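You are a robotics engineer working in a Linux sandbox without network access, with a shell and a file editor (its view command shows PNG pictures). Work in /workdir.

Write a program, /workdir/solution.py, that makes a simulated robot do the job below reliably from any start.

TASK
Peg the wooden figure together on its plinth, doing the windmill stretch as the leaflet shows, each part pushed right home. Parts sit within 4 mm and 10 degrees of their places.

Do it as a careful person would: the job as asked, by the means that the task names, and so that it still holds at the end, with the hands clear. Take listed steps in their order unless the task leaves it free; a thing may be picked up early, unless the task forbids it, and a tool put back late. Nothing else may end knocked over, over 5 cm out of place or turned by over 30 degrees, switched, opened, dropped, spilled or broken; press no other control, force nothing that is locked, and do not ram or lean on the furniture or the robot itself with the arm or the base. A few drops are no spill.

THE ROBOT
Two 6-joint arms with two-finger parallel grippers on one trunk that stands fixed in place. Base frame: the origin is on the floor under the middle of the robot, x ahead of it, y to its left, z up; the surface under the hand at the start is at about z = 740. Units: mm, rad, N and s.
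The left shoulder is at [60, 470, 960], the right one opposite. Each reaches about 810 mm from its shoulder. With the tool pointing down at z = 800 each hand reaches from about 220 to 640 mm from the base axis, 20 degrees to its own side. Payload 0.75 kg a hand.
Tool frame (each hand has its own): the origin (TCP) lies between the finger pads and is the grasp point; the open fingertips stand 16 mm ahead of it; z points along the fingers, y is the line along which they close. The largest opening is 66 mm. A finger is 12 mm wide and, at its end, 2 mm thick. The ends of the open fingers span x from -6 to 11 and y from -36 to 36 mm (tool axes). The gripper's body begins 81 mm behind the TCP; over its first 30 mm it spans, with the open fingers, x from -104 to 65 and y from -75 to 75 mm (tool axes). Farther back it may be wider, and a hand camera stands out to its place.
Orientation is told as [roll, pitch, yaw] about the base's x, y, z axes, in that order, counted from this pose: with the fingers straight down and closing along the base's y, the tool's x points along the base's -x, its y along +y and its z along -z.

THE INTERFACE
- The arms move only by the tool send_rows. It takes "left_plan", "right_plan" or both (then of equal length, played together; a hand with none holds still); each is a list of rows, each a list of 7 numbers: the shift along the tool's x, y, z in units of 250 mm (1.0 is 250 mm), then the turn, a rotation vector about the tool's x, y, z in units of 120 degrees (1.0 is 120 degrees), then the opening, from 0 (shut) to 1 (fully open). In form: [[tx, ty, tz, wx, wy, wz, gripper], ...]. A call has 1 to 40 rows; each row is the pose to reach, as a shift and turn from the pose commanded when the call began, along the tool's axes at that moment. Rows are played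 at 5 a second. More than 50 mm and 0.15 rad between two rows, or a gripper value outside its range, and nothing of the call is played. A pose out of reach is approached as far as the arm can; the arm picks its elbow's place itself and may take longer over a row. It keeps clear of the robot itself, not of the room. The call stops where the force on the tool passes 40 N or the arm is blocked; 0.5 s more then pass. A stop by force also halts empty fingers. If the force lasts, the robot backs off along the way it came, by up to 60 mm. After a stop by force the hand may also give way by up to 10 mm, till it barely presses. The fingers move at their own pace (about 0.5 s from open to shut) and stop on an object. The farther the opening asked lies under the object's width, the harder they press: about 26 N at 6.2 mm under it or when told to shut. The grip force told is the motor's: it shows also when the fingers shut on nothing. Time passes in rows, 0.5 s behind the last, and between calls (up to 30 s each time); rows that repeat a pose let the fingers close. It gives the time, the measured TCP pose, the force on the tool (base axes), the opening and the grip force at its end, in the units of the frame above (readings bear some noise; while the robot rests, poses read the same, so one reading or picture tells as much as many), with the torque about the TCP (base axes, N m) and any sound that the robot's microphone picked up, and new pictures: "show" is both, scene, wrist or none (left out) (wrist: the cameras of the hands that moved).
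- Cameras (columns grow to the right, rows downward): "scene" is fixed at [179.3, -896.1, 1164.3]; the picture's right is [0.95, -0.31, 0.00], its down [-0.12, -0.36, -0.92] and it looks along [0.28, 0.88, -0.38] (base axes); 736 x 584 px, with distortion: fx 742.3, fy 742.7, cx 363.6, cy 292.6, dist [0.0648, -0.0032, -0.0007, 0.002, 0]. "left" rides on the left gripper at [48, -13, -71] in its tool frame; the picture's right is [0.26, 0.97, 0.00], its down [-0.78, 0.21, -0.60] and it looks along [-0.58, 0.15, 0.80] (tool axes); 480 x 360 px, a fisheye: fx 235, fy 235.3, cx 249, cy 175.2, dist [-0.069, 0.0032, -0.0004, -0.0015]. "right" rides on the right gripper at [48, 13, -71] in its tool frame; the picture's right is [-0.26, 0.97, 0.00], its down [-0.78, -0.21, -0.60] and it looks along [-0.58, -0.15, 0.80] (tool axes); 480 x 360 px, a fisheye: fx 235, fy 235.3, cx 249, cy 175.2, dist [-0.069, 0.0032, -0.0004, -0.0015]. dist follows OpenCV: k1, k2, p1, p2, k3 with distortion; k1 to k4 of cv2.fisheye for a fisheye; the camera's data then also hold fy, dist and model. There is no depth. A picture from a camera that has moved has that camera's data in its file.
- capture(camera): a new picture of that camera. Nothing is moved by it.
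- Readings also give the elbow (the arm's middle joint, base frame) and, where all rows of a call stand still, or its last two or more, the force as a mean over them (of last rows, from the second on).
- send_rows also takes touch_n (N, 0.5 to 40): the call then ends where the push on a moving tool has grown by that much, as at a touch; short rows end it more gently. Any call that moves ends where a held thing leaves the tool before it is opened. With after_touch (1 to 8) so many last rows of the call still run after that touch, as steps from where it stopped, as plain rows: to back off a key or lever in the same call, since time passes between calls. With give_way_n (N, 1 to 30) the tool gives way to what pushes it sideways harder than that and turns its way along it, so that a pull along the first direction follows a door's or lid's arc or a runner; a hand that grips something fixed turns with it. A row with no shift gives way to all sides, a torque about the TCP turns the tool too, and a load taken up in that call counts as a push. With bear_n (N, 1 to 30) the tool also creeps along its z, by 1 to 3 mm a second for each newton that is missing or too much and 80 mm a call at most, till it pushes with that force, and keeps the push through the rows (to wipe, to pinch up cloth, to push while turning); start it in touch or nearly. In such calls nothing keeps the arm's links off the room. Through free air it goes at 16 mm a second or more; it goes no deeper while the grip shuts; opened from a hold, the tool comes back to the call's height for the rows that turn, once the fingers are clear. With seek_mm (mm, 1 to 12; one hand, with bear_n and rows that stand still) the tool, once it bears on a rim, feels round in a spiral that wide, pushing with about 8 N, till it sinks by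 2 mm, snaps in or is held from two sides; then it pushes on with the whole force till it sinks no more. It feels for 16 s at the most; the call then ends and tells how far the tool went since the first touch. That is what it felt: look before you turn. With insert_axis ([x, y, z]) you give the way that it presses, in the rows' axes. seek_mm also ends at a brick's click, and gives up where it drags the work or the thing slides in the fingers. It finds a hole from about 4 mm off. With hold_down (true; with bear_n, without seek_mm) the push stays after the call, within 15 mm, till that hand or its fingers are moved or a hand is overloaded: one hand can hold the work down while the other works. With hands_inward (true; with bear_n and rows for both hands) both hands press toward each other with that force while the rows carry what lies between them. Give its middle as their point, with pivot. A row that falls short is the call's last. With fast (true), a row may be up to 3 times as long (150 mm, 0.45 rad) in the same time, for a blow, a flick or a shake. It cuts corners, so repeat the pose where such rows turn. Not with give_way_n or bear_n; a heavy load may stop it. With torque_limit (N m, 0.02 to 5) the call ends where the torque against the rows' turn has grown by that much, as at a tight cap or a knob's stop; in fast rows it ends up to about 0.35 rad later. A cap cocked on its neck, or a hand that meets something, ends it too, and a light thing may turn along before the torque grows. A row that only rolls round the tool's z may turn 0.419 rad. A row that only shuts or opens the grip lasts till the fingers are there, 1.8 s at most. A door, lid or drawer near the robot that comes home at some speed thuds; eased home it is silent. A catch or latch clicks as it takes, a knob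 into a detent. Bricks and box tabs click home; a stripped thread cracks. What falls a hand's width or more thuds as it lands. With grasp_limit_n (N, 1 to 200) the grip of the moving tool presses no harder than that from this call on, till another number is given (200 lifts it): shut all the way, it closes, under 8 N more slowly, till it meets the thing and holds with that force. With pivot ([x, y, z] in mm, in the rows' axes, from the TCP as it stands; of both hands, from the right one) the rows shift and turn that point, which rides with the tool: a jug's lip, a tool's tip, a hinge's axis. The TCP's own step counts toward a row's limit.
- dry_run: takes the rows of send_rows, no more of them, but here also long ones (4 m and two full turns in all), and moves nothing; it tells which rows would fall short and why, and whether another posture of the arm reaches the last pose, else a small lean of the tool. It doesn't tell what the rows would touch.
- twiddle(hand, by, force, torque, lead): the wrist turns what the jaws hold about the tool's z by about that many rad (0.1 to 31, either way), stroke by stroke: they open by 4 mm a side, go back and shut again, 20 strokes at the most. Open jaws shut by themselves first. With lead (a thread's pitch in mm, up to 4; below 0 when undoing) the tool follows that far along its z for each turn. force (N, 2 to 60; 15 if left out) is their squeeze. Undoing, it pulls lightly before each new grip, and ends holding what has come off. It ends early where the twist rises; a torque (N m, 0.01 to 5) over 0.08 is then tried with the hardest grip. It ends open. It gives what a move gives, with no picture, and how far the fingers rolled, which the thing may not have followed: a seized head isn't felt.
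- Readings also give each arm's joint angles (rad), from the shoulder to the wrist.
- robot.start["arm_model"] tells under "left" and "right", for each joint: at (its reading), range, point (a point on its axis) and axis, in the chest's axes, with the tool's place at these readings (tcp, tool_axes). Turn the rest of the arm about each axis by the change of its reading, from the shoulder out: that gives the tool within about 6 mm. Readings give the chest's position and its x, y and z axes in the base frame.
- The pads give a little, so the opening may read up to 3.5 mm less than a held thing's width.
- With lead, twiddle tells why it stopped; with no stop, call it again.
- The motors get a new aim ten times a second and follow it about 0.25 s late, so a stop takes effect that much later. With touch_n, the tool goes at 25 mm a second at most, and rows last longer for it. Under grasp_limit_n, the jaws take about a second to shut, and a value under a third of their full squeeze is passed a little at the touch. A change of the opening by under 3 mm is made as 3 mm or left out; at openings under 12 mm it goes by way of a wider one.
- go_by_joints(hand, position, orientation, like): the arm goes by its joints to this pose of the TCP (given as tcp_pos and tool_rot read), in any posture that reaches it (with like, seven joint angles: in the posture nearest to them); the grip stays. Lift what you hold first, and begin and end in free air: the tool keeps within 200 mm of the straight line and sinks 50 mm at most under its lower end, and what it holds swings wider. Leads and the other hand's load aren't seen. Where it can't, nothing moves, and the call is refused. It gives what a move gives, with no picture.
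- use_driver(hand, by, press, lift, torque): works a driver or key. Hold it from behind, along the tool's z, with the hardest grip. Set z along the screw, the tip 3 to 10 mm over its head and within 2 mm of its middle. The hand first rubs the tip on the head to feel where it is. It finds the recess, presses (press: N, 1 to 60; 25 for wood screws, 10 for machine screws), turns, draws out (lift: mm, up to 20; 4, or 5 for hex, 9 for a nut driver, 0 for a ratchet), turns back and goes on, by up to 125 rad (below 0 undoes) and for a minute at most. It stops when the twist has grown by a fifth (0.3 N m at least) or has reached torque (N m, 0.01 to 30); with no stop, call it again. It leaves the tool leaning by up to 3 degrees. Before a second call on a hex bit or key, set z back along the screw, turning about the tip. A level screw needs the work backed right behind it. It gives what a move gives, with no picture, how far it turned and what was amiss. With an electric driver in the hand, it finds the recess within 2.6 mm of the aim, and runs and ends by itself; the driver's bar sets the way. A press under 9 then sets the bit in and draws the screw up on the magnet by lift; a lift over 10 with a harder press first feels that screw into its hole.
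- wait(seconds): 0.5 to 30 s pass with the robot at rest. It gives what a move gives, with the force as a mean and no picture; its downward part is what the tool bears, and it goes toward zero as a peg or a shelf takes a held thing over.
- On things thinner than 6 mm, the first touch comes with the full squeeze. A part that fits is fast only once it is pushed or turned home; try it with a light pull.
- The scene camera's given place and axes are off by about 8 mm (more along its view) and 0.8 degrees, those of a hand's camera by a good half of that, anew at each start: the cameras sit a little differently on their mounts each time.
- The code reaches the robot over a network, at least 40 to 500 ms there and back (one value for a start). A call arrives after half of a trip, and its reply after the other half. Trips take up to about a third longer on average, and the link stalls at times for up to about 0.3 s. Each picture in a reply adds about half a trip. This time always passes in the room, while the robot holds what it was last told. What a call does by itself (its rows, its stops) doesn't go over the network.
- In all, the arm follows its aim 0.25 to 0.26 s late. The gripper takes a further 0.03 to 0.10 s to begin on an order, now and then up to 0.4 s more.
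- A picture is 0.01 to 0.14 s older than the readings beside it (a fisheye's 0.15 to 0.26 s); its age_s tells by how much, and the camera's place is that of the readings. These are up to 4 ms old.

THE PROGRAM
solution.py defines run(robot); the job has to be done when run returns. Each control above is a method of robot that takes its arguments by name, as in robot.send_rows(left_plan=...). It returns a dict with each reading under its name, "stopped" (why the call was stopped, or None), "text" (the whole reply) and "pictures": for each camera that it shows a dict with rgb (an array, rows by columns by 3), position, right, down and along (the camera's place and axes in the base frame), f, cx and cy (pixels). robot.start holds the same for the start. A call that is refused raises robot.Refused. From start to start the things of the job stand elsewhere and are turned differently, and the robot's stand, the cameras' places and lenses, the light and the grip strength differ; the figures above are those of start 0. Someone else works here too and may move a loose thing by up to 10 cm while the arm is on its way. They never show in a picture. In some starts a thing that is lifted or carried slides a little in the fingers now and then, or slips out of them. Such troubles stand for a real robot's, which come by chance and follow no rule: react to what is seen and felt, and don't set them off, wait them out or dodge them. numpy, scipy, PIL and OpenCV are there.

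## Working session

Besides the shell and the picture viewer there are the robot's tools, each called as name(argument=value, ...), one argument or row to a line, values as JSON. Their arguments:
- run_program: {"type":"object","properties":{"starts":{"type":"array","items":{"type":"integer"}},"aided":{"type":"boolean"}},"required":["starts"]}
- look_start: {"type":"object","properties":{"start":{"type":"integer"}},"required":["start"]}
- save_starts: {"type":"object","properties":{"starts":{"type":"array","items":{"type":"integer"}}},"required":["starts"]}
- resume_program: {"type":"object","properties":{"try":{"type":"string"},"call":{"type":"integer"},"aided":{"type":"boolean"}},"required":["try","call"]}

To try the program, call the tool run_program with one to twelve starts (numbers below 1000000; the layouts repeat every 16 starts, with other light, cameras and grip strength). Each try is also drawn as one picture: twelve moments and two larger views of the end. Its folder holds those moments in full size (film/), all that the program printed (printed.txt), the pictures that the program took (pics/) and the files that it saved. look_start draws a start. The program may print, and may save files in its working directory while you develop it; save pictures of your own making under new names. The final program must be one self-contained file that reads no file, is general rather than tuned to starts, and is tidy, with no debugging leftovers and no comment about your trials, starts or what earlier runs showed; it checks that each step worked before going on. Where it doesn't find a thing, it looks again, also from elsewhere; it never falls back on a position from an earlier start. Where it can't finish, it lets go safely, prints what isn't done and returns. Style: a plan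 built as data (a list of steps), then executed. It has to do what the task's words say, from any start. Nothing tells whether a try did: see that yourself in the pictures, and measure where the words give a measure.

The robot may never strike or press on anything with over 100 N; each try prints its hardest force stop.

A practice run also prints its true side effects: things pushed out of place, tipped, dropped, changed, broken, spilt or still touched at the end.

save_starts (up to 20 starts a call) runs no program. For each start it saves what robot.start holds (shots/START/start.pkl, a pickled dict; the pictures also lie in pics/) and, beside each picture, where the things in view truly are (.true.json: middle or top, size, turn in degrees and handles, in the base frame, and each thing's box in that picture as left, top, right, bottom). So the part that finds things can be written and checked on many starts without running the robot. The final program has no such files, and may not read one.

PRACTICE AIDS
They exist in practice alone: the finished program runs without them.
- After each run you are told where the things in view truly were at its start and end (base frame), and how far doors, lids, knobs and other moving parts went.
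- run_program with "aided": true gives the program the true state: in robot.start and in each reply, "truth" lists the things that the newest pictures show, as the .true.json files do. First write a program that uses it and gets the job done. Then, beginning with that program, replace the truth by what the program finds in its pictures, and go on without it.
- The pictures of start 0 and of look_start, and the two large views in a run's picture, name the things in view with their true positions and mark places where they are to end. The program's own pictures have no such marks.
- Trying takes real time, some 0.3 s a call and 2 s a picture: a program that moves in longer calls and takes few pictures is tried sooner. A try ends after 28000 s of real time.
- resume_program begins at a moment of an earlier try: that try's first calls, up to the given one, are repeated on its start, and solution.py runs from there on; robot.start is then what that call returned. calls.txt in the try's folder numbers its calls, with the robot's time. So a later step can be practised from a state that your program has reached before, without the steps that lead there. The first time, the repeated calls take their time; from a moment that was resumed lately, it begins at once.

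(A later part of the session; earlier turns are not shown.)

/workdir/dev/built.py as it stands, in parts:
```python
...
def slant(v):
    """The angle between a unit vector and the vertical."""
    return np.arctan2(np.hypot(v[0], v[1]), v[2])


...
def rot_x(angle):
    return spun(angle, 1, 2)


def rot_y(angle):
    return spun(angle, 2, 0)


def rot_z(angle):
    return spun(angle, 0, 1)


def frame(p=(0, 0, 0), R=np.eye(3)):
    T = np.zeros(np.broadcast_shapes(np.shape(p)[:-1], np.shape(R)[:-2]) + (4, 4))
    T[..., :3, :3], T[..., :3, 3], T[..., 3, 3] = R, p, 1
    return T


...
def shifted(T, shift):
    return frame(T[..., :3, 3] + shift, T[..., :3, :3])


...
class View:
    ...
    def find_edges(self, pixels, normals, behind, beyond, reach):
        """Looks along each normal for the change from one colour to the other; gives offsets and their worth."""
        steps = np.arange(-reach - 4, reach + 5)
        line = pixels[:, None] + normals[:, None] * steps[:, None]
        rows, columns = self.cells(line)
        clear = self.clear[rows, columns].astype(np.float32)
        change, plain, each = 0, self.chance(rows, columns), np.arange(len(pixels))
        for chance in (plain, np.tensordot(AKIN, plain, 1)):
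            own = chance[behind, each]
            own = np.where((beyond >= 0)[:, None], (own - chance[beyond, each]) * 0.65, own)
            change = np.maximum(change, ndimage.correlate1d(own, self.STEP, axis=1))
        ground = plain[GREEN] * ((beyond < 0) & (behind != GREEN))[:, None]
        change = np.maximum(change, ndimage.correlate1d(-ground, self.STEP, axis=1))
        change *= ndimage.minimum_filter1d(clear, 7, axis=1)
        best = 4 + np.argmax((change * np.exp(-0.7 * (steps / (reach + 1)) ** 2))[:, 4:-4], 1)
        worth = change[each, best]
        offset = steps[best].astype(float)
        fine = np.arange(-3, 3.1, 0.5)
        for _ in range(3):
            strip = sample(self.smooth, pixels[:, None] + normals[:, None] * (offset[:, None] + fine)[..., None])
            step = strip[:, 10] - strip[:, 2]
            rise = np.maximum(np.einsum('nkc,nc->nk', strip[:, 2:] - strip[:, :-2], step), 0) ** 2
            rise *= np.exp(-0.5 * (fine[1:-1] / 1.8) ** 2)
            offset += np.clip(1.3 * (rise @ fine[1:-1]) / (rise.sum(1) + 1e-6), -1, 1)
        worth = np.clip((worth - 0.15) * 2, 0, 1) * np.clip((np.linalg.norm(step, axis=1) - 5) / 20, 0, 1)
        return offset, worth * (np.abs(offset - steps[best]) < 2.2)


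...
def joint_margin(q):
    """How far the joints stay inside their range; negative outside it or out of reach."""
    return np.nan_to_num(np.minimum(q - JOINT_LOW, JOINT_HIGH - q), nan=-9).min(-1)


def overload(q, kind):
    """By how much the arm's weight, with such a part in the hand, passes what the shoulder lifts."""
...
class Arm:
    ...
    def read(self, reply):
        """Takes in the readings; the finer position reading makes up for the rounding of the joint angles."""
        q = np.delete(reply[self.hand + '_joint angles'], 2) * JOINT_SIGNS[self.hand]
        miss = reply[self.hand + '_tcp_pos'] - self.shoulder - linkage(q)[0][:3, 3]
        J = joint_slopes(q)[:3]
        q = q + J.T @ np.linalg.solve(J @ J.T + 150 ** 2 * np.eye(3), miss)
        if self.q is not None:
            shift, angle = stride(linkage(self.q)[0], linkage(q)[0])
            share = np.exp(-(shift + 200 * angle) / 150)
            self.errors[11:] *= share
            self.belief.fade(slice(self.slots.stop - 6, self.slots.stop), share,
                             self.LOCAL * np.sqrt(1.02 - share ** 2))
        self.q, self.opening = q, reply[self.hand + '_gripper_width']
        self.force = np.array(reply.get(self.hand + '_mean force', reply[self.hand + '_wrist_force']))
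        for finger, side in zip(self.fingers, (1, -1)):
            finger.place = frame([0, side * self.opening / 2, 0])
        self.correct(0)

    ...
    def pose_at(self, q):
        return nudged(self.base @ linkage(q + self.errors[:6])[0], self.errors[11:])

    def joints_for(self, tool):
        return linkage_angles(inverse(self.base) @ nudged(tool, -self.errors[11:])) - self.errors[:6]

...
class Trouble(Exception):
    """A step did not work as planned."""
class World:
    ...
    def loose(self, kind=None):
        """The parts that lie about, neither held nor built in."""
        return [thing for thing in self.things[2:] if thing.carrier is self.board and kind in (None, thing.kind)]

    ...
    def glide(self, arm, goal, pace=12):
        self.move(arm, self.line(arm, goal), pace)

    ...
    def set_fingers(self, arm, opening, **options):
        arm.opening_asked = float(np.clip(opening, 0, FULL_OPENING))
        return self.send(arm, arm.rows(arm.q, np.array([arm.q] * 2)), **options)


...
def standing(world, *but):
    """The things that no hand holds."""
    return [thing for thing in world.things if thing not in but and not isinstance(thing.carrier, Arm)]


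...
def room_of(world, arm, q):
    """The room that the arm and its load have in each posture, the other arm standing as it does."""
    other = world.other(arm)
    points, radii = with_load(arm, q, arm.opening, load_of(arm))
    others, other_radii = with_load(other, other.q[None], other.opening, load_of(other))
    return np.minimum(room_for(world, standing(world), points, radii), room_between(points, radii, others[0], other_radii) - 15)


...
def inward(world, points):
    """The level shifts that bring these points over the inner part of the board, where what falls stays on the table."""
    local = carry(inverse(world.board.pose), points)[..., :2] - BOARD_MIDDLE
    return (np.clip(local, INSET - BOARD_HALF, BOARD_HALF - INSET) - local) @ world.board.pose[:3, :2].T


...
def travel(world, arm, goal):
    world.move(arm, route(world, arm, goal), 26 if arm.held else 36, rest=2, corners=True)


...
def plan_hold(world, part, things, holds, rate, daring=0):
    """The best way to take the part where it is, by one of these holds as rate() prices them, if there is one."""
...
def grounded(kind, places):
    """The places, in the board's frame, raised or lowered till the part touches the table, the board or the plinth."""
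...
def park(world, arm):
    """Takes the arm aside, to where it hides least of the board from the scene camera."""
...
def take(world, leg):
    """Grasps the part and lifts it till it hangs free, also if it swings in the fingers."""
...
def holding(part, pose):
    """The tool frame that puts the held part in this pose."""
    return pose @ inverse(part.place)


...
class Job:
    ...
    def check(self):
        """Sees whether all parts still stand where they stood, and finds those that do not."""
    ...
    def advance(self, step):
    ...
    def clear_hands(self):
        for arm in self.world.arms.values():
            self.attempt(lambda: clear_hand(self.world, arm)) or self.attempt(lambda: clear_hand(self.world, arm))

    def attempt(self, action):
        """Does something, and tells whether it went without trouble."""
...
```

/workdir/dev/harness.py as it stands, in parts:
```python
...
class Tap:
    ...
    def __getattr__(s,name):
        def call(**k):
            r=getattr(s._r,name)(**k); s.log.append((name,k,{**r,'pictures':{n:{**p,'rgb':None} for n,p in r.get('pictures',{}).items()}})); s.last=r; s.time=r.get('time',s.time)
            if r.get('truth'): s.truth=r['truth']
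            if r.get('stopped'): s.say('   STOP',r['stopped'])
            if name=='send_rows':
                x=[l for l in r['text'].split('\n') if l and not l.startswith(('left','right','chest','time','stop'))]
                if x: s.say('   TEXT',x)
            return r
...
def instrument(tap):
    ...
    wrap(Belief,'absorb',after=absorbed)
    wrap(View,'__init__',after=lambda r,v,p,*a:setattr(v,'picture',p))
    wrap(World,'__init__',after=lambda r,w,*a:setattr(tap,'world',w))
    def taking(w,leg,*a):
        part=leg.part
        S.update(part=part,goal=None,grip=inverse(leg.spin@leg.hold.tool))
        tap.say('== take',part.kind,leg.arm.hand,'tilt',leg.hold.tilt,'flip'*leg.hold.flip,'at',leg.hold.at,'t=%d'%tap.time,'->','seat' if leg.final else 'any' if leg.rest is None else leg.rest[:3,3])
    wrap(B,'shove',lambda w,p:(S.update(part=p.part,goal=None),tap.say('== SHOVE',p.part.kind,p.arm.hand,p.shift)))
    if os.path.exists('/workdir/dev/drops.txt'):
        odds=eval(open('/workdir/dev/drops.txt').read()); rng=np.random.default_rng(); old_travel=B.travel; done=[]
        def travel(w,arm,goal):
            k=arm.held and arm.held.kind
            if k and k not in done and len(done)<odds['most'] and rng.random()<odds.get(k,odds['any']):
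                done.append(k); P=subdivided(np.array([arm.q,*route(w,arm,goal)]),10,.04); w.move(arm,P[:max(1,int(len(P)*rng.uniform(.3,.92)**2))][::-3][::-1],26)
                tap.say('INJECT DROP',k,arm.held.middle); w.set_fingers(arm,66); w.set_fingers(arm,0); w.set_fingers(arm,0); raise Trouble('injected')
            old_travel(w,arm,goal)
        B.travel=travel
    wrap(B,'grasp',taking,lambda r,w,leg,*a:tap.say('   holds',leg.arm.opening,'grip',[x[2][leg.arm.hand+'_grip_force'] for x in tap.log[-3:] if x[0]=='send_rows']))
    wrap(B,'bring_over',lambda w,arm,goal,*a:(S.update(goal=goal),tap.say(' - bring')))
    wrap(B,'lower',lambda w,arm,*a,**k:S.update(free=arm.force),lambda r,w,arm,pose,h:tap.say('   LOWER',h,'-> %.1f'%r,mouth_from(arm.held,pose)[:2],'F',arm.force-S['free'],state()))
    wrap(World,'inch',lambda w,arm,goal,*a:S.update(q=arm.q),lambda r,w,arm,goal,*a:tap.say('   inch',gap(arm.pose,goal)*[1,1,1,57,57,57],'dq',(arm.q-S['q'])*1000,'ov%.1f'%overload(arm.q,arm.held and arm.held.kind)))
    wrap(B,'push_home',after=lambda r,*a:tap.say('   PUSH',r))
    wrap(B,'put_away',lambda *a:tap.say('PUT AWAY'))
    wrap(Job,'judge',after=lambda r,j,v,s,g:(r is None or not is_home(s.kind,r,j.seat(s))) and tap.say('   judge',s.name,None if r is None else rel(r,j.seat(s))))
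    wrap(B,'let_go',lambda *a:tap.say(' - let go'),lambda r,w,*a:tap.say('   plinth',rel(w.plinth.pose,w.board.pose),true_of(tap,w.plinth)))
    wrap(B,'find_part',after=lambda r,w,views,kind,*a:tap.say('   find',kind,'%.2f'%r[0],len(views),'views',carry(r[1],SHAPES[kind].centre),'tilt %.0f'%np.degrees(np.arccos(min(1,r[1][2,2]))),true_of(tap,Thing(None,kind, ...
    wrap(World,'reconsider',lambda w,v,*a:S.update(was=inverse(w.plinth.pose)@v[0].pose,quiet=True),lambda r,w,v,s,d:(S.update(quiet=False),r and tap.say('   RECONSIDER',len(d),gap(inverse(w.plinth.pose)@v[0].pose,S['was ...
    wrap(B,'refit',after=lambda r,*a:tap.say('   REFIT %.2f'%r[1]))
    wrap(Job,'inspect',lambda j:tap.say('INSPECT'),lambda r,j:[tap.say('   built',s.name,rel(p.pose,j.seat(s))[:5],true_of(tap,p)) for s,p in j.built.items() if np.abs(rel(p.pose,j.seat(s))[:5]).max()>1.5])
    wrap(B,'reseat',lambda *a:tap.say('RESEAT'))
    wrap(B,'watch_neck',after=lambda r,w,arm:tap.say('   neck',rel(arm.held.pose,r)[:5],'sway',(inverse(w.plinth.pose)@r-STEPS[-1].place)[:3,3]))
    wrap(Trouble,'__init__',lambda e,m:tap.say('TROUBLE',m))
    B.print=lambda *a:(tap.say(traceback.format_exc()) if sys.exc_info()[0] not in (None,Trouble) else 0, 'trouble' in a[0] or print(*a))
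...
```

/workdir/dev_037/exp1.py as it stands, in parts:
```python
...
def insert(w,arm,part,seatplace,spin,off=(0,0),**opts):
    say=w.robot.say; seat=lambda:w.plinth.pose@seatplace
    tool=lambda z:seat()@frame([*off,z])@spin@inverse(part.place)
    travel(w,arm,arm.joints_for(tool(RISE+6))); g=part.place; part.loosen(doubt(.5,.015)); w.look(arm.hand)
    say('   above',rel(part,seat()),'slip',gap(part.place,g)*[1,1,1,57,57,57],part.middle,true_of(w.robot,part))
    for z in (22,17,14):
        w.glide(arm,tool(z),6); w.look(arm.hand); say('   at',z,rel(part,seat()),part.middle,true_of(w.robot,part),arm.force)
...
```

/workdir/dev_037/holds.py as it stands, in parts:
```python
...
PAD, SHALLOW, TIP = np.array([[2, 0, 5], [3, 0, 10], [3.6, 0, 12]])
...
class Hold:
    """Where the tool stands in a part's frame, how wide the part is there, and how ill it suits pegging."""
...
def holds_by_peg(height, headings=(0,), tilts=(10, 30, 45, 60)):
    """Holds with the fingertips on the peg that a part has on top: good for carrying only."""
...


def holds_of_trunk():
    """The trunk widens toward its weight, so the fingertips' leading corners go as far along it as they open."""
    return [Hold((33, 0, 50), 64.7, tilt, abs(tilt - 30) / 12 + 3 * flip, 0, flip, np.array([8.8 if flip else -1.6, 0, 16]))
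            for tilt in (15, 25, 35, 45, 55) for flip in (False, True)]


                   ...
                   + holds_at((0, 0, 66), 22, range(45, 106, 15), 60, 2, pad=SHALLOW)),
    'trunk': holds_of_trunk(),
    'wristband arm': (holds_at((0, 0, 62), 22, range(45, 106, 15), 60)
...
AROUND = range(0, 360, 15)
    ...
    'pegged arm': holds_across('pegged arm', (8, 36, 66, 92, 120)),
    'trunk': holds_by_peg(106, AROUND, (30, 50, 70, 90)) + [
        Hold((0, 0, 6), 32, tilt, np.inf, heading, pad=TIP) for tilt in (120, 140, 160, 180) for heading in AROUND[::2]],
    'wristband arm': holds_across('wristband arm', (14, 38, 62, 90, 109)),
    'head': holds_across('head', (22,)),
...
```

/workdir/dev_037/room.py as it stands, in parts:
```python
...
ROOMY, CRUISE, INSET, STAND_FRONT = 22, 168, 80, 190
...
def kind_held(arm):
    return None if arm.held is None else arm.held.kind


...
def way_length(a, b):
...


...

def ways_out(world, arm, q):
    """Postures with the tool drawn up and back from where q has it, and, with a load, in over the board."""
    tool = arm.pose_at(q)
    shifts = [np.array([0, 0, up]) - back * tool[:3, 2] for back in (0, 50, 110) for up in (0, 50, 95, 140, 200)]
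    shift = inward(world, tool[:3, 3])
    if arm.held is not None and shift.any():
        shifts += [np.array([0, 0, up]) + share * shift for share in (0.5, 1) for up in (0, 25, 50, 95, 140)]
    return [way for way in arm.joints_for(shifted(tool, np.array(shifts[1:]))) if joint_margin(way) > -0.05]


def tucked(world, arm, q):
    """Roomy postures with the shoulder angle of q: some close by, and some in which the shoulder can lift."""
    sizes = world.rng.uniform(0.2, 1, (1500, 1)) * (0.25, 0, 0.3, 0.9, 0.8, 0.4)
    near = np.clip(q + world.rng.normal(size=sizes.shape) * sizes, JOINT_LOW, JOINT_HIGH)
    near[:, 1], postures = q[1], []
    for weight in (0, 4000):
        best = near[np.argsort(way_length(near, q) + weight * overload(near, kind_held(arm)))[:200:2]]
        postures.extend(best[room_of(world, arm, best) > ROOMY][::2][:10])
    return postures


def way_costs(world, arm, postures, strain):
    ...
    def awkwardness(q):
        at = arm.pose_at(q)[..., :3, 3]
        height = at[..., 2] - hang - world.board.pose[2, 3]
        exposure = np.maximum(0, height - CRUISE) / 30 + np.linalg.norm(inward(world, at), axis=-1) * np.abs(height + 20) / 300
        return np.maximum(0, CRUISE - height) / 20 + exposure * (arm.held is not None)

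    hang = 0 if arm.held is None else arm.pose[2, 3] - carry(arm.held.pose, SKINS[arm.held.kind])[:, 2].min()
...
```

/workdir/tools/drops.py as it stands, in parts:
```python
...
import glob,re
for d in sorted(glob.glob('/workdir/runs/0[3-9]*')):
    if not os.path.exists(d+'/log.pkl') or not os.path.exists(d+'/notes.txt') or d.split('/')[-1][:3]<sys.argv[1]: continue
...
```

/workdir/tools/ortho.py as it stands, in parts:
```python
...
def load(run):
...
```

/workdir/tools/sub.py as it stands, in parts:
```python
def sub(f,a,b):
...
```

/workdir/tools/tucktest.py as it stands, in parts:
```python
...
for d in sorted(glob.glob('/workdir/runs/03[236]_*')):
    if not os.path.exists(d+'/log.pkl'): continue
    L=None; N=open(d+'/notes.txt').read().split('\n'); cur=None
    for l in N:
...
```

```bash
cd /workdir; cat > tools/trunks.py <<'E'
import sys; sys.path[:0]=['/workdir/dev']
from harness import *
import glob,re
for d in sorted(glob.glob('/workdir/runs/0[3-9]*')):
    if not os.path.exists(d+'/log.pkl') or not os.path.exists(d+'/notes.txt') or d.split('/')[-1][:3]<sys.argv[1]: continue
    N=open(d+'/notes.txt').read().split('\n'); L=pickle.load(open(d+'/log.pkl','rb'))
    idx=[i for i,l in enumerate(N) if '== take' in l]+[len(N)]
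    for a,b in zip(idx[:-1],idx[1:]):
        m=re.match(r'\[(\d+)\] == take trunk (left|right) tilt (\S+) .*-> (.*)',N[a])
        if not m: continue
        S=N[a:b]; h=m[2]; num=lambda l:int(l[1:l.index(']')])
        hold=[l for l in S if '   holds' in l]; tr=[l.split('TROUBLE')[1][:40] for l in S if 'TROUBLE' in l]
        if not hold: print(d[-11:],m[1],h,m[3],'no grasp',tr); continue
        nh=num(hold[0]); br=[i for i,l in enumerate(S) if '- bring' in l]
        sw=[(num(l),float(re.search(r'grip\[(.*?)\]',l)[1].split()[4])) for l in S if 'look' in l and 'grip[' in l]
        go=[num(l) for l in S if '- let go' in l]; end=go[0] if go else num([l for l in S if l.startswith('[')][-1])
        op=[L[n][2].get(h+'_gripper_width') for n in range(nh,end) if L[n][0]=='send_rows']
        nb=num(S[br[0]]) if br else 0
        print(d[-11:],m[1],h[0],m[3],m[4][:4],'F%.0f'%float(hold[0].split('[')[2].split(',')[0]),'op',op[0],op[min(8,len(op)-1)],op[-1],'swing',[round(x) for n,x in sw if n<=nb][-1:],[round(x) for n,x in sw if n>nb][:4],'calls',end-nh,tr[:1])
E
python3 tools/trunks.py 033
```

```text
033_start53 431 l 25 seat F33 op 64.7 64.7 64.7 swing [0] [-1, -1, -1] calls 19 []
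033_start53 472 l 35 any F32 op 65.1 65.1 65.1 swing [6] [8, 8, 8, 8] calls 27 []
033_start53 524 l 45 any F33 op 65.1 63.8 63.8 swing [8] [8, 8, 8, 8] calls 36 []
033_start54 528 l 55 [385 F27 op 64.8 64.6 64.6 swing [0] [0, 0, 0] calls 21 []
033_start54 574 r 55 seat F27 op 64.5 64.5 64.5 swing [0] [0, 0, 0, 0] calls 37 []
033_start57 457 l 25 [335 F30 op 64.5 64.5 64.5 swing [1] [2, 2, 2] calls 20 []
033_start57 499 r 55 seat F30 op 64.3 64.3 64.3 swing [0] [1, 1, 1, 1] calls 27 []
033_start58 471 l 35 [342 F27 op 65.3 65.3 65.3 swing [0] [0, 0, 0] calls 17 []
033_start58 509 r 55 seat F27 op 64.7 60.7 59.7 swing [0] [1, 9, 9, 9] calls 40 [' the right arm stopped: stopped in row 6']
033_start58 575 r 35 seat F27 op 65.0 62.7 62.7 swing [0] [-1, -1, -1, 2] calls 44 []
033_start60 655 l 15 [331 F32 op 65.0 65.0 64.6 swing [0] [0, 0, 0] calls 20 []
033_start60 695 r 55 seat F31 op 65.0 65.0 65.0 swing [0] [1, 1, 1, 1] calls 23 []
033_start62 454 l 15 [354 F27 op 64.8 64.8 64.8 swing [0] [1, 1, 1] calls 19 []
033_start62 488 r 45 seat F27 op 64.8 64.8 64.8 swing [0] [0, 0, 0, 0] calls 23 []
033_start63 471 l 55 [327 F22 op 64.8 64.8 64.8 swing [0] [0, 0, 0] calls 17 []
033_start63 503 r 45 seat F22 op 64.8 64.8 64.8 swing [0] [1, 1, 1, 1] calls 28 []
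036_start65 491 l 55 [383 F33 op 64.8 64.8 64.8 swing [0] [1, 1, 1] calls 21 [' the left arm stopped: stopped in row 6 ']
036_start65 534 l 55 [383 F32 op 64.8 64.8 64.8 swing [0] [0, 1, 1] calls 19 []
036_start65 571 r 55 seat F32 op 64.8 64.8 64.8 swing [0] [0, 0, 0, 0] calls 25 []
036_start68 481 l 55 [331 F33 op 64.0 64.0 64.0 swing [-1] [-1, -1, -1] calls 15 []
036_start68 516 r 45 seat F33 op 64.8 64.8 64.8 swing [1] [1, 1, 1, 2] calls 26 []
036_start72 430 r 55 seat F27 op 64.4 63.4 62.6 swing [3] [3, -6, -6, -5] calls 34 [' the right arm stopped: stopped in row 4']
036_start72 485 r 45 seat F27 op 64.4 64.4 64.4 swing [0] [0, 0, 0, 0] calls 26 []
036_start75 466 r 45 seat F27 op 65.0 65.0 65.0 swing [2] [4, 4, 4] calls 20 [' the right arm stopped: stopped in row 5']
036_start75 508 r 35 seat F27 op 64.3 64.3 64.3 swing [0] [0, 0, 0, 0] calls 25 []
036_start77 473 r 45 seat F32 op 64.7 64.7 64.7 swing [0] [0, 0, 0, 1] calls 26 []
036_start78 430 l 15 [357 F27 op 65.1 64.0 64.0 swing [0] [3, 3, 3] calls 18 []
036_start78 471 r 45 seat F29 op 64.7 64.7 64.7 swing [1] [1, 1, 1, 2] calls 28 []
036_start91 469 r 45 seat F28 op 64.5 64.5 64.5 swing [0] [0, 0, 0] calls 23 [' the right arm stopped: stopped in row 5']
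036_start91 512 r 35 seat F28 op 64.8 66.0 66.0 swing [0] [] calls 16 [' the right arm stopped: stopped in row 6']
036_start91 537 r 25 seat F28 op 64.5 64.2 63.9 swing [0] [4, 4, 4, 5] calls 22 []
37_start107 488 r 55 seat F32 op 64.8 0.0 65.9 swing [0] [] calls 21 [' injected']
37_start107 518 l 120 any F33 op 34.0 24.1 24.1 swing [0] [] calls 16 [' the left arm stopped: stopped in row 22']
37_start107 572 r 120 any F33 op 33.3 65.9 65.9 swing [0] [] calls 67 [' the right arm stopped: stopped in row 2']
037_start69 518 l 25 seat F30 op 64.8 64.8 64.8 swing [-1] [0, 0, 0, 2] calls 45 []
037_start70 758 l 55 [383 F34 op 64.6 64.6 64.6 swing [2] [2, 2, 2] calls 18 []
037_start70 793 r 55 seat F33 op 64.6 64.6 64.6 swing [0] [0, 0, 0, 0] calls 25 []
037_start71 546 l 35 [339 F24 op 64.7 56.2 65.9 swing [-1] [] calls 17 [' injected']
037_start71 572 l 25 [339 F24 op 65.0 65.0 65.0 swing [1] [1, 1, 1] calls 17 []
037_start71 609 r 55 seat F23 op 65.4 65.4 65.4 swing [0] [0, 0, 0, 0] calls 22 []
037_start73 520 l 25 [334 F31 op 65.1 65.1 65.1 swing [0] [0, 0, 0] calls 19 []
037_start73 556 r 55 seat F33 op 64.5 54.6 65.7 swing [0] [] calls 21 [' injected']
037_start73 593 r 45 seat F33 op 64.8 64.8 64.8 swing [0] [0, 0, 0, 1] calls 27 []
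037_start74 595 l 35 [339 F33 op 64.8 64.8 64.8 swing [0] [0, 0, 0] calls 20 []
037_start74 631 r 55 seat F33 op 64.2 64.2 63.9 swing [-1] [0, 0, 0, 0] calls 29 []
037_start76 620 l 15 [334 F33 op 64.7 64.7 64.7 swing [0] [1, 1, 1] calls 25 []
037_start76 661 r 55 seat F33 op 64.7 64.7 64.7 swing [0] [0, 0, 0, 0] calls 25 []
037_start79 483 l 55 [327 F29 op 64.6 64.6 64.6 swing [1] [0, 1, 1] calls 17 []
037_start79 516 r 45 seat F29 op 64.3 64.3 64.3 swing [0] [1, 1, 0, 1] calls 25 []
037_start83 492 l 55 [382 F21 op 64.6 64.3 63.4 swing [2] [7, 7, 21, 21] calls 32 [' the trunk is not where it should be']
037_start83 546 r 55 seat F21 op 65.0 65.6 65.6 swing [0] [] calls 153 [' the right arm stopped: stopped in row 1']
```

```bash
cd /workdir; awk -v a=498 -v b=600 '{n=substr($1,2)+0} n>=a&&n<=b' runs/037_start107/notes.txt | grep -v inch | cut -c1-200 | head -70; ls runs/037_start107/ov | awk '$1>"505"&&$1<"545"' | tr '\n' ' '
```

```text
[502]    look 83/131 trunk mid[501.5   2.8 840.8] grip[ 0.7  0.  -0.4  0.1  0.2  0.2] true [498   3 841] yaw-4 tilt3 foot778 
[502]  - bring
[503] INJECT DROP trunk [ 430.3 -117.4 1017.6]
[506] TROUBLE injected
[510]    look    BAD trunk:2/86
[510] INSPECT
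[512]    look    BAD trunk:10/114
[514]    look    BAD trunk:13/156
[516]    look    BAD trunk:3/76
[516]    REFIT 0.40
[516]    REFIT 0.58
[516]    REFIT 0.66
[516]    REFIT 0.73
[516]    REFIT 0.69
[516]    REFIT 0.70
[516]    REFIT 0.30
[516]    REFIT 0.82
[516]    REFIT 0.08
[516]    judge trunk None
[516]    find trunk 0.68 3 views [330.6  12.5 785. ] tilt 31 true [326   2 796] yaw-53 tilt164 foot713
[516]    find trunk 0.64 3 views [327.9  16.7 799.2] tilt 142 true [326   2 796] yaw-53 tilt164 foot713
[518]    look    
[518]    find trunk 1.18 4 views [329.    0.2 798. ] tilt 164 true [326   2 796] yaw-53 tilt164 foot713
[518]    plan trunk inf 0 legs 1s
[518] == take trunk left tilt 120  at (0, 0, 6) t=813 -> any
[520]    look 91/108 trunk mid[328.5   1.4 797.8] tilt163.5 true [326   2 796] yaw-53 tilt164 foot713 
[522]    look 94/111 trunk mid[328.9   1.8 798.3] tilt163.4 true [326   2 796] yaw-53 tilt164 foot713 
[524]    look 58/84 trunk mid[329.    1.9 798.6] tilt163.4 true [326   2 796] yaw-53 tilt164 foot713 
[527]    look 58/60 trunk mid[329.1   2.2 799.3] grip[ 0.3 -0.2 -0.6  0.1 -0.5  0.8] true [326   2 796] yaw-53 tilt164 foot713 
[527]    holds 34.4 grip [33.4, 32.6]
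[532]    look 52/59 trunk mid[327.2   3.7 822.8] grip[ 0.1 -0.1 -0.8  0.5  0.1  0.9] true [324   3 819] yaw-53 tilt164 foot738 
[532] PUT AWAY
[532]  - bring
[533]    STOP stopped in row 22 (left hand): the held thing left the tool; the commanded pose is now the measured one
[533]    TEXT ['heard: thud']
[533] TROUBLE the left arm stopped: stopped in row 22 (left hand): the held thing left the tool; the commanded pose is now the measured one
[537]    look    BAD hip bl:3/50 shoe:4/31
[537] INSPECT
[539]    look    BAD shoe:2/40
[541]    look    BAD shoe:0/32
[543]    look    
[543]    REFIT 0.22
[543]    judge left shoe None
[543]    REFIT 0.49
[543]    REFIT 0.44
[543]    REFIT 0.72
[543]    REFIT 0.70
[543]    REFIT 0.69
[543]    judge right thigh [  -3.7   -0.6    0.3   -3.6    0.3 -148.8]
[543]    REFIT 0.59
[543]    judge hip block [-4.5 -0.8  0.9 -1.2 -0.4 -7.1]
[543]    REFIT 0.86
[543]    built right thigh [-3.7 -0.6  0.3 -3.6  0.3] true [ 459 -208  898] yaw190 tilt4 foot856
[543]    built hip block [-4.5 -0.8  0.9 -1.2 -0.4] true [ 460 -176  950] yaw172 tilt3 foot926
[543]    find trunk 0.50 3 views [ 375.8 -100.2  803.8] tilt 25 true [ 392 -115  808] yaw-58 tilt137 foot728
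[543]    find trunk 1.20 3 views [ 395.4 -115.2  810. ] tilt 138 true [ 392 -115  808] yaw-58 tilt137 foot728
[543] RESEAT
[543] == take hip block right tilt 30  at (0, 0, 19) t=884 -> any
[545]    look 66/96 hip block mid[ 463.4 -177.2  951.1] tilt1.5 true [ 460 -176  950] yaw172 tilt3 foot926 
[547]    look 76/97 hip block mid[ 463.2 -177.4  951.2] tilt1.7 true [ 460 -176  950] yaw172 tilt3 foot926 
[549]    look 63/100 hip block mid[ 463.1 -177.6  951.3] tilt1.7 true [ 460 -176  950] yaw172 tilt3 foot926 
[551]    look 65/100 hip block mid[ 463.1 -177.7  951.3] tilt1.7 true [ 460 -176  950] yaw172 tilt3 foot926 
[554]    look 60/88 hip block mid[ 462.9 -176.6  952.6] grip[ 0.1  0.8 -0.9  0.4  0.5  0.7] true [ 460 -174  951] yaw172 tilt3 foot927 
[554]    holds 46.6 grip [33.0, 32.7]
[558]    LOWER (3, 0, -1.5) -> 1.4 [0.1 1.4] F [7.  2.4 7.8] hip block mid[ 468.4 -174.4  951.5] grip[ 0.1  0.8 -0.9  0.4  0.5  0.7]
[561]    look 49/84 1/20 hip block mid[ 467.8 -175.4  951.3] grip[ 0.1  0.9 -0.9  0.2  1.1  0.9] true [ 465 -173  950] yaw180 tilt2 foot927 BAD thigh:4/32
[561]    PUSH True
[561]  - let go
[563]    plinth [ 0.7 -0.8  0.4  0.  -0.   0.1] true [ 410 -175  763] yaw0 tilt0 foot749
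[565]    look 54/85 24/51 hip block mid[ 469.1 -176.2  950.5] tilt0.3 true [ 466 -174  950] yaw180 tilt0 foot927 
510_0.jpg 512_0.jpg 514_0.jpg 516_0.jpg 518_0.jpg 520_0.jpg 522_0.jpg 524_0.jpg 527_0.jpg 532_0.jpg 537_0.jpg 539_0.jpg 541_0.jpg 543_0.jpg 
```

```bash
cd /workdir; cat tools/tucktest.py tools/ck.py; ls runs/037_start83/ck*; cat tools/droptest.py
```

```text
import sys; sys.path.insert(0,'/workdir/tools')
from ck import *
import re
np.set_printoptions(precision=2)
cases=[]
for d in sorted(glob.glob('/workdir/runs/03[236]_*')):
    if not os.path.exists(d+'/log.pkl'): continue
    L=None; N=open(d+'/notes.txt').read().split('\n'); cur=None
    for l in N:
        m=re.match(r'\[(\d+)\] == take (.*?) (left|right) tilt (\S+) (flip)? ?at',l)
        if m: cur=m
        if cur and ' - bring' in l:
            n=int(l[1:l.index(']')]); L=L or pickle.load(open(d+'/log.pkl','rb')); hand=cur[3]
            r=[x[2] for x in L[:n+1] if hand+'_joint angles' in x[2]][-1]; q=np.delete(r[hand+'_joint angles'],2)*JOINT_SIGNS[hand]
            if overload(q,cur[2])>0.1: cases.append((d.split('/')[-1],int(cur[1]),cur[2],hand,q,n))
            cur=None
for run,n,kind,hand,q,nb in [c for c in cases if len(sys.argv)<2 or c[0] in sys.argv]:
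    j=ck(run,n); w=j.world; arm=w.arms[hand]; o=w.other(arm); o.q=o.parked; o.correct(0)
    V=[v for v in load_views(f'/workdir/runs/{run}/views.pkl') if v['call']<=nb][-1]
    arm.q=q; arm.correct(0); P=min([P for k,P in V['things'] if k==kind],key=lambda P:np.linalg.norm(P[:3,3]-arm.pose[:3,3]))
    if not w.loose(kind): continue
    part=min(w.loose(kind),key=lambda p:np.linalg.norm(p.middle-arm.pose[:3,3])); part.put(arm,P,doubt(1,.01)); arm.held=part; arm.opening=64.7 if kind=='trunk' else 30
    goal=arm.joints_for(frame([380,arm.side*200,1080],arm.pose[:3,:3])); out=[]; t=time.time()
    for seed in range(4):
        w.rng=np.random.default_rng(seed)
        try: R=np.array([q,*route(w,arm,goal)])
        except Trouble: out.append('none'); continue
        out.append('%.2f/%d/%.0f'%(max([overload(np.linspace(a,b,5),kind).max() for a,b in zip(R[:-1],R[1:]) if a[1]-b[1]>.01],default=0),len(R)-1,np.degrees(max(slant((arm.pose_at(x)@part.place)[:3,2]) for x in R))))
    print(run,n,kind,hand,'ov %.2f'%overload(q,kind),'room %.0f'%room_of(w,arm,q[None])[0],out,'%.1fs'%((time.time()-t)/4),flush=True)
import sys; sys.path[:0]=['/workdir/dev','/workdir/tools']
from harness import *
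import glob,collections
class T: pass
def ck(run,n=None):
    fs=sorted(glob.glob(f'/workdir/runs/{run}/ck_*.pkl')); f=fs[-1] if n is None else [x for x in fs if int(x[-7:-4])<=n][-1]
    return restore(T(),f)
def why(w,part,holds,things=None):
    things=things or standing(w,part); cnt=collections.Counter()
    for arm in w.arms.values():
        for h in holds:
            q,c=reach_costs(arm,part.kind,part.pose@SPINS[part.kind]@h.tool,UP)
            for i in np.flatnonzero(np.isfinite(c)):
                P,r=arm.balls(q[i],h.opening); S=surroundings(w,P,r==0)-r-3*(r>0)
                cnt[arm.hand,*[t.kind for t in things if room_from([t],P,r+3*(r>0)).min()<2],*['surr-f']*int(S[:,r==0].min()<2),*['surr-p']*int(S[:,r>0].min()<2)]+=1
    return cnt.most_common(14)
runs/037_start83/ck_021.pkl
runs/037_start83/ck_043.pkl
runs/037_start83/ck_067.pkl
runs/037_start83/ck_112.pkl
runs/037_start83/ck_142.pkl
runs/037_start83/ck_182.pkl
runs/037_start83/ck_222.pkl
runs/037_start83/ck_261.pkl
runs/037_start83/ck_309.pkl
runs/037_start83/ck_342.pkl
runs/037_start83/ck_380.pkl
runs/037_start83/ck_413.pkl
runs/037_start83/ck_450.pkl
runs/037_start83/ck_491.pkl
runs/037_start83/ck_543.pkl
runs/037_start83/ck_564.pkl
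runs/037_start83/ck_593.pkl
runs/037_start83/ck_616.pkl
runs/037_start83/ck_639.pkl
runs/037_start83/ck_662.pkl
runs/037_start83/ck_685.pkl
"""droptest.py KIND COUNT: can a fallen part be fetched? Random stable poses on random layouts."""
import sys; sys.path[:0]=['/workdir/dev','/workdir/tools']
from plantest import *
from scipy.spatial import ConvexHull
import collections
COM={'shoe':(-11,0,11),'hip block':(0,0,17),'trunk':(40,0,62),'shin':(0,0,38),'thigh':(0,0,39),'pegged arm':(0,0,68),'wristband arm':(0,0,58),'head':(0,0,25)}
def settle(kind,R):
    P=SHAPES[kind].points[ConvexHull(SHAPES[kind].points).vertices]-COM[kind]; d=R[2].copy(); rng=np.random.default_rng(0)
    for s in [.1]*30+[.03]*20+[.008]*20:
        D=unit(np.r_[d[None],d+rng.normal(size=(40,3))*s*.5]); d=D[np.argmin(-(D@P.T).min(1))]
    a=np.cross(R@d,UP); return turn(unit(a)*np.arccos(np.clip((R@d)[2],-1,1)))@R
def fallen(w,kind,rng):
    while 1:
        R=settle(kind,Rotation.random(random_state=rng).as_matrix()); spot=np.r_[rng.uniform(-170,200),rng.uniform(-320,320),0]
        pose=w.board.pose@grounded(kind,frame(spot-R@SHAPES[kind].centre,R)[None])[0]
        pts=carry(pose,SKINS[kind])
        if room_from([t for t in w.things if t is not w.board],pts,0)>0 and w.board.distance(pts).min()>-2.5 and (kind in ROUND or w.board.distance(pts+[0,0,4]).min()>1) and pose[2,3]>700 and pose[0,3]>240: return pose
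class Stop(Exception): pass
if __name__=='__main__':
  for kind in sys.argv[2:]:
    rng=np.random.default_rng(1); out=collections.Counter(); t0=time.time()
    for i in range(int(sys.argv[1])):
        s=int(rng.choice([0,2,4,8,10,13,15,1,6,9])); w=world_of(s); job=Job(w); step=[x for x in STEPS if x.kind==kind][-1]
        for st in STEPS[:STEPS.index(step)]:
            p=(w.loose(st.kind) or [w.add(st.kind,w.board,np.eye(4),doubt(1,.01))])[0]; p.put(w.plinth,job.seat(st),doubt(1,.01)); job.built[st]=p
        for p in w.loose(kind): w.things.remove(p)
        part=w.add(kind,w.board,fallen(w,kind,rng),doubt(1,.01)); tilt=int(np.degrees(np.arccos(part.pose[2,2]))/15+.5)*15
        try:
            leg=job.next_move(step); n=0
            while isinstance(leg,Shove) and n<6:
                n+=1; a=np.cross(carry(part.pose@leg.tool,[4,0,16])-part.middle,unit(leg.shift))[2]/40; part.place=inverse(w.board.pose)@shifted(nudged(part.pose,np.r_[0,0,0,0,0,np.clip(a,-.8,.8)]),leg.shift*.8); leg=job.next_move(step)
            if n: print('   shoves',n,kind,carry(inverse(w.board.pose),part.middle).round(),flush=True)
            if isinstance(leg,Shove): raise Trouble('')
            r='other' if leg.part is not part else 'direct' if leg.final else 'rest' if leg.rest is not None else 'right'
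            if r=='right':
                arm=leg.arm; arm.q=arm.joints_for(part.pose@leg.spin@leg.hold.tool); arm.correct(0); part.put(arm,part.pose,doubt(1,.01)); arm.held=part; arm.opening=leg.hold.width
                def sd(w,arm,pose): raise Stop('%d'%(int(np.degrees(np.arccos(min(1,pose[2,2])))/15+.5)*15))
                B.set_down=sd
                try: put_away(w,arm)
                except (Stop,Trouble) as e: r+='>'+str(e)[:12]
        except Trouble as e: r='FAIL'; print('  ',kind,s,tilt,carry(inverse(w.board.pose),part.middle).round(),part.pose[:3,2].round(1),w.board.pose[:2,3],'bare:',plan_righting(w,part,w.things[:2]+w.figure()) is not None,'reach:',min(reach_costs(a,kind,part.pose@SPINS[kind]@h.tool,UP)[1].min() for a in w.arms.values() for h in HOLDS[kind]+RIGHTING_HOLDS[kind])<99,flush=True)
        out[tilt,r]+=1
    print(kind,sorted(out.items()),'%.0fs'%(time.time()-t0),flush=True)
```

```bash
cd /workdir; python3 - <<'E'
s=open('tools/tucktest.py').read()
s=s.replace("03[236]_*","03[67]_*").replace("if overload(q,cur[2])>0.1:","if overload(q,cur[2])>0.3:").replace("'%.2f/%d/%.0f'%(","'%.2f/%d/%.0f/o%.0f'%(").replace("for x in R))))","for x in R)),max(np.linalg.norm(inward(w,arm.pose_at(x)[:3,3]))-80 for x in R[:-1])))").replace("range(4):","range(3):")
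open('tools/tucktest.py','w').write(s)
E
python3 tools/tucktest.py 2>&1 | tail -40
```

```text
036_start65 491 trunk left ov 1.04 room 21 ['0.02/5/34/o-19', '0.00/5/59/o-80', '0.00/5/62/o-78'] 0.4s
036_start65 571 trunk right ov 0.42 room 23 ['0.00/7/42/o39', '0.00/7/35/o-19', '0.00/7/31/o-19'] 0.5s
036_start68 481 trunk left ov 0.30 room 20 ['0.00/4/41/o-75', '0.00/3/28/o-80', '0.00/3/29/o-80'] 0.3s
036_start72 430 trunk right ov 1.27 room 19 ['0.15/4/55/o-80', '0.13/4/18/o-1', '0.00/4/39/o13'] 0.3s
036_start72 485 trunk right ov 0.66 room 19 ['0.02/5/64/o-70', '0.00/5/76/o-17', '0.00/5/78/o-35'] 0.4s
036_start75 466 trunk right ov 0.80 room 20 ['0.00/5/44/o-69', '0.01/3/26/o-80', '0.00/4/48/o-80'] 0.4s
036_start77 473 trunk right ov 0.74 room 19 ['0.01/4/36/o-80', '0.00/4/58/o-80', '0.00/3/46/o-80'] 0.4s
036_start78 430 trunk left ov 0.40 room 26 ['0.01/4/32/o-80', '0.03/3/28/o-79', '0.00/4/28/o-80'] 0.3s
036_start91 469 trunk right ov 0.79 room 21 ['0.00/4/48/o-80', '0.00/4/28/o-80', '0.01/4/38/o-80'] 0.5s
037_start107 488 trunk right ov 0.68 room 22 ['0.00/3/13/o-80', '0.00/3/49/o-80', '0.01/2/37/o-80'] 0.3s
037_start70 758 trunk left ov 0.44 room 21 ['0.00/4/21/o-68', '0.00/3/36/o-80', '0.00/4/12/o-80'] 0.3s
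037_start70 793 trunk right ov 0.93 room 26 ['0.09/8/76/o101', '0.09/8/81/o110', '0.00/6/66/o69'] 1.3s
037_start71 609 trunk right ov 0.45 room 22 ['0.00/5/58/o-13', '0.01/7/51/o35', '0.38/5/46/o-52'] 1.2s
037_start73 556 trunk right ov 0.44 room 26 ['0.02/6/50/o31', '0.00/5/40/o15', '0.01/5/67/o-57'] 0.6s
037_start74 631 trunk right ov 1.16 room 17 ['0.00/6/87/o59', '0.12/5/83/o30', '1.16/3/32/o-50'] 5.1s
037_start76 620 trunk left ov 0.43 room 17 ['0.00/4/39/o-53', '0.00/4/37/o-53', '0.00/4/29/o-53'] 0.3s
037_start76 661 trunk right ov 0.39 room 26 ['0.00/5/59/o-16', '0.00/6/41/o16', '0.01/6/35/o-25'] 1.0s
037_start79 483 trunk left ov 0.31 room 22 ['0.01/3/19/o-80', '0.00/3/20/o-80', '0.00/3/29/o-80'] 0.3s
037_start83 492 trunk left ov 1.00 room 21 ['0.02/5/34/o-17', '0.00/5/58/o-80', '0.00/4/54/o-80'] 0.3s
```

```bash
cd /workdir; python3 - <<'E'
import sys; sys.path.insert(0,'tools')
from sub import sub
sub('room.py','''def ways_out(''','''def overhang(world, arm, q):
    """How far the hand's load is beyond the place from which it would still fall on the board."""
    outside = np.linalg.norm(inward(world, arm.pose_at(q)[..., :3, 3]), axis=-1) - INSET + 30
    return np.maximum(0, outside) * (arm.held is not None)


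def ways_out(''')
sub('room.py','''        best = near[np.argsort(way_length(near, q) + weight * overload(near, kind_held(arm)))[:200:2]]
''','''        best = near[np.argsort(costs + weight * overload(near, kind_held(arm)))[:200:2]]
''')
sub('room.py','''    near[:, 1], postures = q[1], []
''','''    near[:, 1], postures = q[1], []
    costs = way_length(near, q) + 15 * overhang(world, arm, near)
''')
sub('room.py','''        return np.maximum(0, CRUISE - height) / 20 + exposure * (arm.held is not None)
''','''        return np.maximum(0, CRUISE - height) / 20 + exposure * (arm.held is not None) + overhang(world, arm, q) / 3
''')
E
python3 tools/build.py; python3 tools/tucktest.py 2>&1 | tail -40
```

```text
2498 lines
036_start65 491 trunk left ov 1.04 room 21 ['0.00/4/57/o-65', '0.04/4/116/o-80', '0.00/5/58/o-80'] 0.4s
036_start65 571 trunk right ov 0.42 room 23 ['0.00/6/53/o-41', '0.00/7/35/o-19', '0.00/7/57/o-47'] 1.1s
036_start68 481 trunk left ov 0.30 room 20 ['0.00/2/23/o-80', '0.00/3/28/o-80', '0.00/4/29/o-80'] 0.3s
036_start72 430 trunk right ov 1.27 room 19 ['0.15/4/55/o-80', '0.13/4/18/o-1', '0.11/5/39/o13'] 0.4s
036_start72 485 trunk right ov 0.66 room 19 ['0.02/5/64/o-70', '0.00/5/74/o-43', '0.02/5/66/o-34'] 0.4s
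036_start75 466 trunk right ov 0.80 room 20 ['0.00/5/48/o-52', '0.00/4/47/o-80', '0.00/4/48/o-80'] 0.6s
036_start77 473 trunk right ov 0.74 room 19 ['0.01/4/36/o-80', '0.00/4/47/o-80', '0.00/3/46/o-80'] 0.4s
036_start78 430 trunk left ov 0.40 room 26 ['0.01/4/32/o-80', '0.00/3/28/o-70', '0.02/3/32/o-72'] 0.3s
036_start91 469 trunk right ov 0.79 room 21 ['0.04/3/39/o-80', '0.00/4/28/o-80', '0.01/4/79/o-80'] 0.5s
037_start107 488 trunk right ov 0.68 room 22 ['0.00/3/13/o-80', '0.00/3/49/o-80', '0.01/2/37/o-80'] 0.3s
037_start70 758 trunk left ov 0.44 room 21 ['0.00/4/21/o-68', '0.00/3/36/o-80', '0.00/4/12/o-80'] 0.3s
037_start70 793 trunk right ov 0.93 room 26 ['0.37/6/42/o-33', '0.12/7/31/o-4', '0.11/6/80/o-22'] 10.2s
037_start71 609 trunk right ov 0.45 room 22 ['0.40/4/34/o-64', '0.06/6/40/o-45', '0.03/5/68/o-53'] 3.1s
037_start73 556 trunk right ov 0.44 room 26 ['0.00/5/63/o-54', '0.07/6/39/o-47', '0.01/5/67/o-57'] 0.9s
037_start74 631 trunk right ov 1.16 room 17 ['0.13/6/100/o14', '0.20/6/78/o2', '0.05/6/88/o33'] 3.5s
037_start76 620 trunk left ov 0.43 room 17 ['0.00/4/39/o-53', '0.00/4/29/o-53', '0.00/4/29/o-53'] 0.3s
037_start76 661 trunk right ov 0.39 room 26 ['0.00/5/67/o-59', '0.00/6/32/o-33', '0.00/6/57/o-29'] 1.0s
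037_start79 483 trunk left ov 0.31 room 22 ['0.00/4/32/o-80', '0.00/3/20/o-80', '0.00/3/29/o-80'] 0.3s
037_start83 492 trunk left ov 1.00 room 21 ['0.00/5/49/o-55', '0.00/5/58/o-80', '0.00/6/69/o-80'] 0.3s
```

```bash
cd /workdir; python3 - <<'E'
import sys; sys.path.insert(0,'tools')
from sub import sub
sub('holds.py','''def holds_of_trunk():
    """The trunk widens toward its weight, so the fingertips' leading corners go as far along it as they open."""
    return [Hold((33, 0, 50), 64.7, tilt, abs(tilt - 30) / 12 + 3 * flip, 0, flip, np.array([8.8 if flip else -1.6, 0, 16]))
            for tilt in (15, 25, 35, 45, 55) for flip in (False, True)]
''','''def holds_of_trunk(tilts, height):
    """The trunk widens toward its weight, so the fingertips' leading corners go as far along it as they open."""
    return [Hold((33, 0, height), 64.7, tilt, abs(tilt - 30) / 12 + 3 * flip, 0, flip,
                 np.array([8.8 if flip == (tilt < 90) else -1.6, 0, 16])) for tilt in tilts for flip in (False, True)]
''')
sub('holds.py',"holds_of_trunk(),","holds_of_trunk(range(15, 56, 10), 50),")
sub('holds.py','''    'trunk': holds_by_peg(106, AROUND, (30, 50, 70, 90)) + [
        Hold((0, 0, 6), 32, tilt, np.inf, heading, pad=TIP) for tilt in (120, 140, 160, 180) for heading in AROUND[::2]],
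''','''    'trunk': holds_by_peg(106, AROUND, (30, 50, 70, 90)) + holds_of_trunk(range(70, 171, 10), 60),
''')
sub('room.py','''        return np.maximum(0, CRUISE - height) / 20 + exposure * (arm.held is not None) + overhang(world, arm, q) / 3
''','''        if kind_held(arm) == 'trunk':
            exposure += 6 * np.maximum(0, 0.7 - (arm.pose_at(q) @ arm.held.place)[..., 2, 2])
        return np.maximum(0, CRUISE - height) / 20 + exposure * (arm.held is not None) + overhang(world, arm, q) / 3
''')
E
sed -i "s/'trunk':(40,0,62)/'trunk':(50,0,61)/" tools/droptest.py; python3 tools/build.py; timeout 500 python3 tools/droptest.py 40 trunk 2>&1 | tail -30; grep -n "== take" runs/036_start77/notes.txt | tail -4; ls runs/036_start77/ck*|tail -5
```

```text
2499 lines
   shoves 4 trunk [147.  82.  34.]
   shoves 1 trunk [ -62. -230.   33.]
   trunk 1 90 [172. 105.  33.] [0.9 0.5 0. ] [ 510. -125.] bare: False reach: False
   shoves 2 trunk [-17. 231.  34.]
368:[433] == take pegged arm left tilt 45  at (0, 0, 66) t=695 -> seat
400:[473] == take trunk right tilt 45  at (33, 0, 50) t=754 -> seat
437:[517] == take wristband arm right tilt 45  at (0, 0, 62) t=826 -> seat
471:[560] == take head right tilt 30  at (0, 0, 26) t=886 -> seat
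runs/036_start77/ck_432.pkl
runs/036_start77/ck_472.pkl
runs/036_start77/ck_516.pkl
runs/036_start77/ck_559.pkl
runs/036_start77/ck_637.pkl
```

```bash
cd /workdir; ls runs/037_start79/ck* | tail -6; echo /workdir/runs/037_start79/ck_482.pkl > dev/resume.txt; cat > dev/hook.py <<'E'
rng=np.random.default_rng(3); step=STEPS[8]
def topple(want):
    part=world.loose('trunk')[0]
    leg=plan_hold(world,part,standing(world,part),HOLDS['trunk'],lambda h:h.cost); take(world,leg); arm=leg.arm
    for i in range(200000):
        R=rot_z(rng.uniform(0,6.3))@want; spot=np.r_[rng.uniform(-40,90),arm.side*rng.uniform(170,220),0]
        pose=world.board.pose@shifted(grounded('trunk',frame(spot-R@SHAPES['trunk'].centre,R)[None])[0],rng.uniform(5,25)*UP)
        q=arm.joints_for(holding(part,pose))
        if joint_margin(q)>.1 and overload(q,'trunk')<.3 and room_of(world,arm,q[None])[0]>4 and joint_margin(arm.joints_for(holding(part,pose)@frame([0,0,-60])))>0: break
    else: raise Trouble('no pose')
    travel(world,arm,q); world.set_fingers(arm,66); arm.held=None; world.things.remove(part)
    world.glide(arm,arm.pose@frame([0,0,-60])); world.glide(arm,shifted(arm.pose,60*UP)); park(world,arm)
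for name,want in [('side',rot_x(1.0)@rot_y(.5)),('side2',rot_x(-1.0)@rot_y(.5)),('back',rot_y(2.2)),('side3',rot_x(1.1)@rot_y(.5))]:
    tap.say('EXPERIMENT',name); job.check()
    if not job.attempt(lambda:topple(want)): job.clear_hands()
    for k in range(6):
        job.check(); P=world.loose('trunk')
        if not P: break
        tap.say('EXP state',k,'tilt',np.degrees(slant(P[0].pose[:3,2])),P[0].middle)
        if slant(P[0].pose[:3,2])<.6: break
        if not job.attempt(lambda:job.advance(step)): job.clear_hands()
    else: break
E
```

```text
runs/037_start79/ck_429.pkl
runs/037_start79/ck_482.pkl
runs/037_start79/ck_515.pkl
runs/037_start79/ck_558.pkl
runs/037_start79/ck_599.pkl
runs/037_start79/ck_660.pkl
```

resume_program(
  try="037_start79",
  call=482,
  aided=true,
)

```text
start 79: the program ran to its end; ended at 1265 s after 248 calls; force stops 0; side effects: none; picture: runs/042_start79/film.png
truly, at the start (base frame, mm): toy shoe middle [360.0, 94.0, 766.0], turned 5.0 degrees; toy shoe middle [423.0, -417.0, 766.0], turned -2.0 degrees; figure shin middle [435.0, 32.0, 787.0], turned -92.0 degrees; figure shin middle [331.0, -168.0, 787.0], turned -113.0 degrees; figure thigh middle [651.0, 137.0, 789.0], turned -89.0 degrees; figure thigh middle [405.0, -240.0, 789.0], turned -163.0 degrees; hip block middle [536.0, -274.0, 771.0], turned 87.0 degrees; pegged arm middle [600.0, 140.0, 821.0], turned -90.0 degrees; figure trunk middle [548.0, 50.0, 807.0], turned -90.0 degrees; wristband arm middle [610.0, -380.0, 813.0], turned -90.0 degrees; figure head middle [623.0, -127.0, 780.0], turned -10.0 degrees; weighted plinth middle [460.0, -125.0, 763.0], turned -90.0 degrees; figure kit board middle [485.0, -125.0, 778.0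], turned -90.0 degrees; kneading disc middle [370.0, -525.0, 751.0], turned -90.0 degrees; kneading disc middle [488.0, -525.0, 751.0], turned -90.0 degrees; idler gear middle [595.0, -510.0, 750.0], turned -90.0 degrees
truly, at the end (base frame, mm): toy shoe middle [503.0, -158.0, 784.0], turned -90.0 degrees; toy shoe middle [502.0, -92.0, 784.0], turned -89.0 degrees; figure shin middle [517.0, -158.0, 829.0], turned -118.0 degrees; figure shin middle [516.0, -92.0, 829.0], turned -62.0 degrees; figure thigh middle [517.0, -158.0, 897.0], turned 174.0 degrees; figure thigh middle [516.0, -92.0, 897.0], turned -72.0 degrees; hip block middle [517.0, -125.0, 949.0], turned 91.0 degrees; pegged arm middle [416.0, -126.0, 839.0], turned -65.0 degrees; figure trunk middle [416.0, 115.0, 789.0], turned -130.0 degrees; wristband arm middle [610.0, -380.0, 813.0], turned -90.0 degrees; figure head middle [623.0, -127.0, 780.0], turned -10.0 degrees; weighted plinth middle [461.0, -125.0, 763.0], turned -90.0 degrees; figure kit board middle [485.0, -125.0, 778.0], turned -90.0 degrees; kneading disc middle [370.0, -525.0, 751.0], turned -90.0 degrees; massage knob middle [341.0, -620.0, 753.0], turned 90.0 degrees; massage knob middle [341.0, -680.0, 753.0], turned 90.0 degrees
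```

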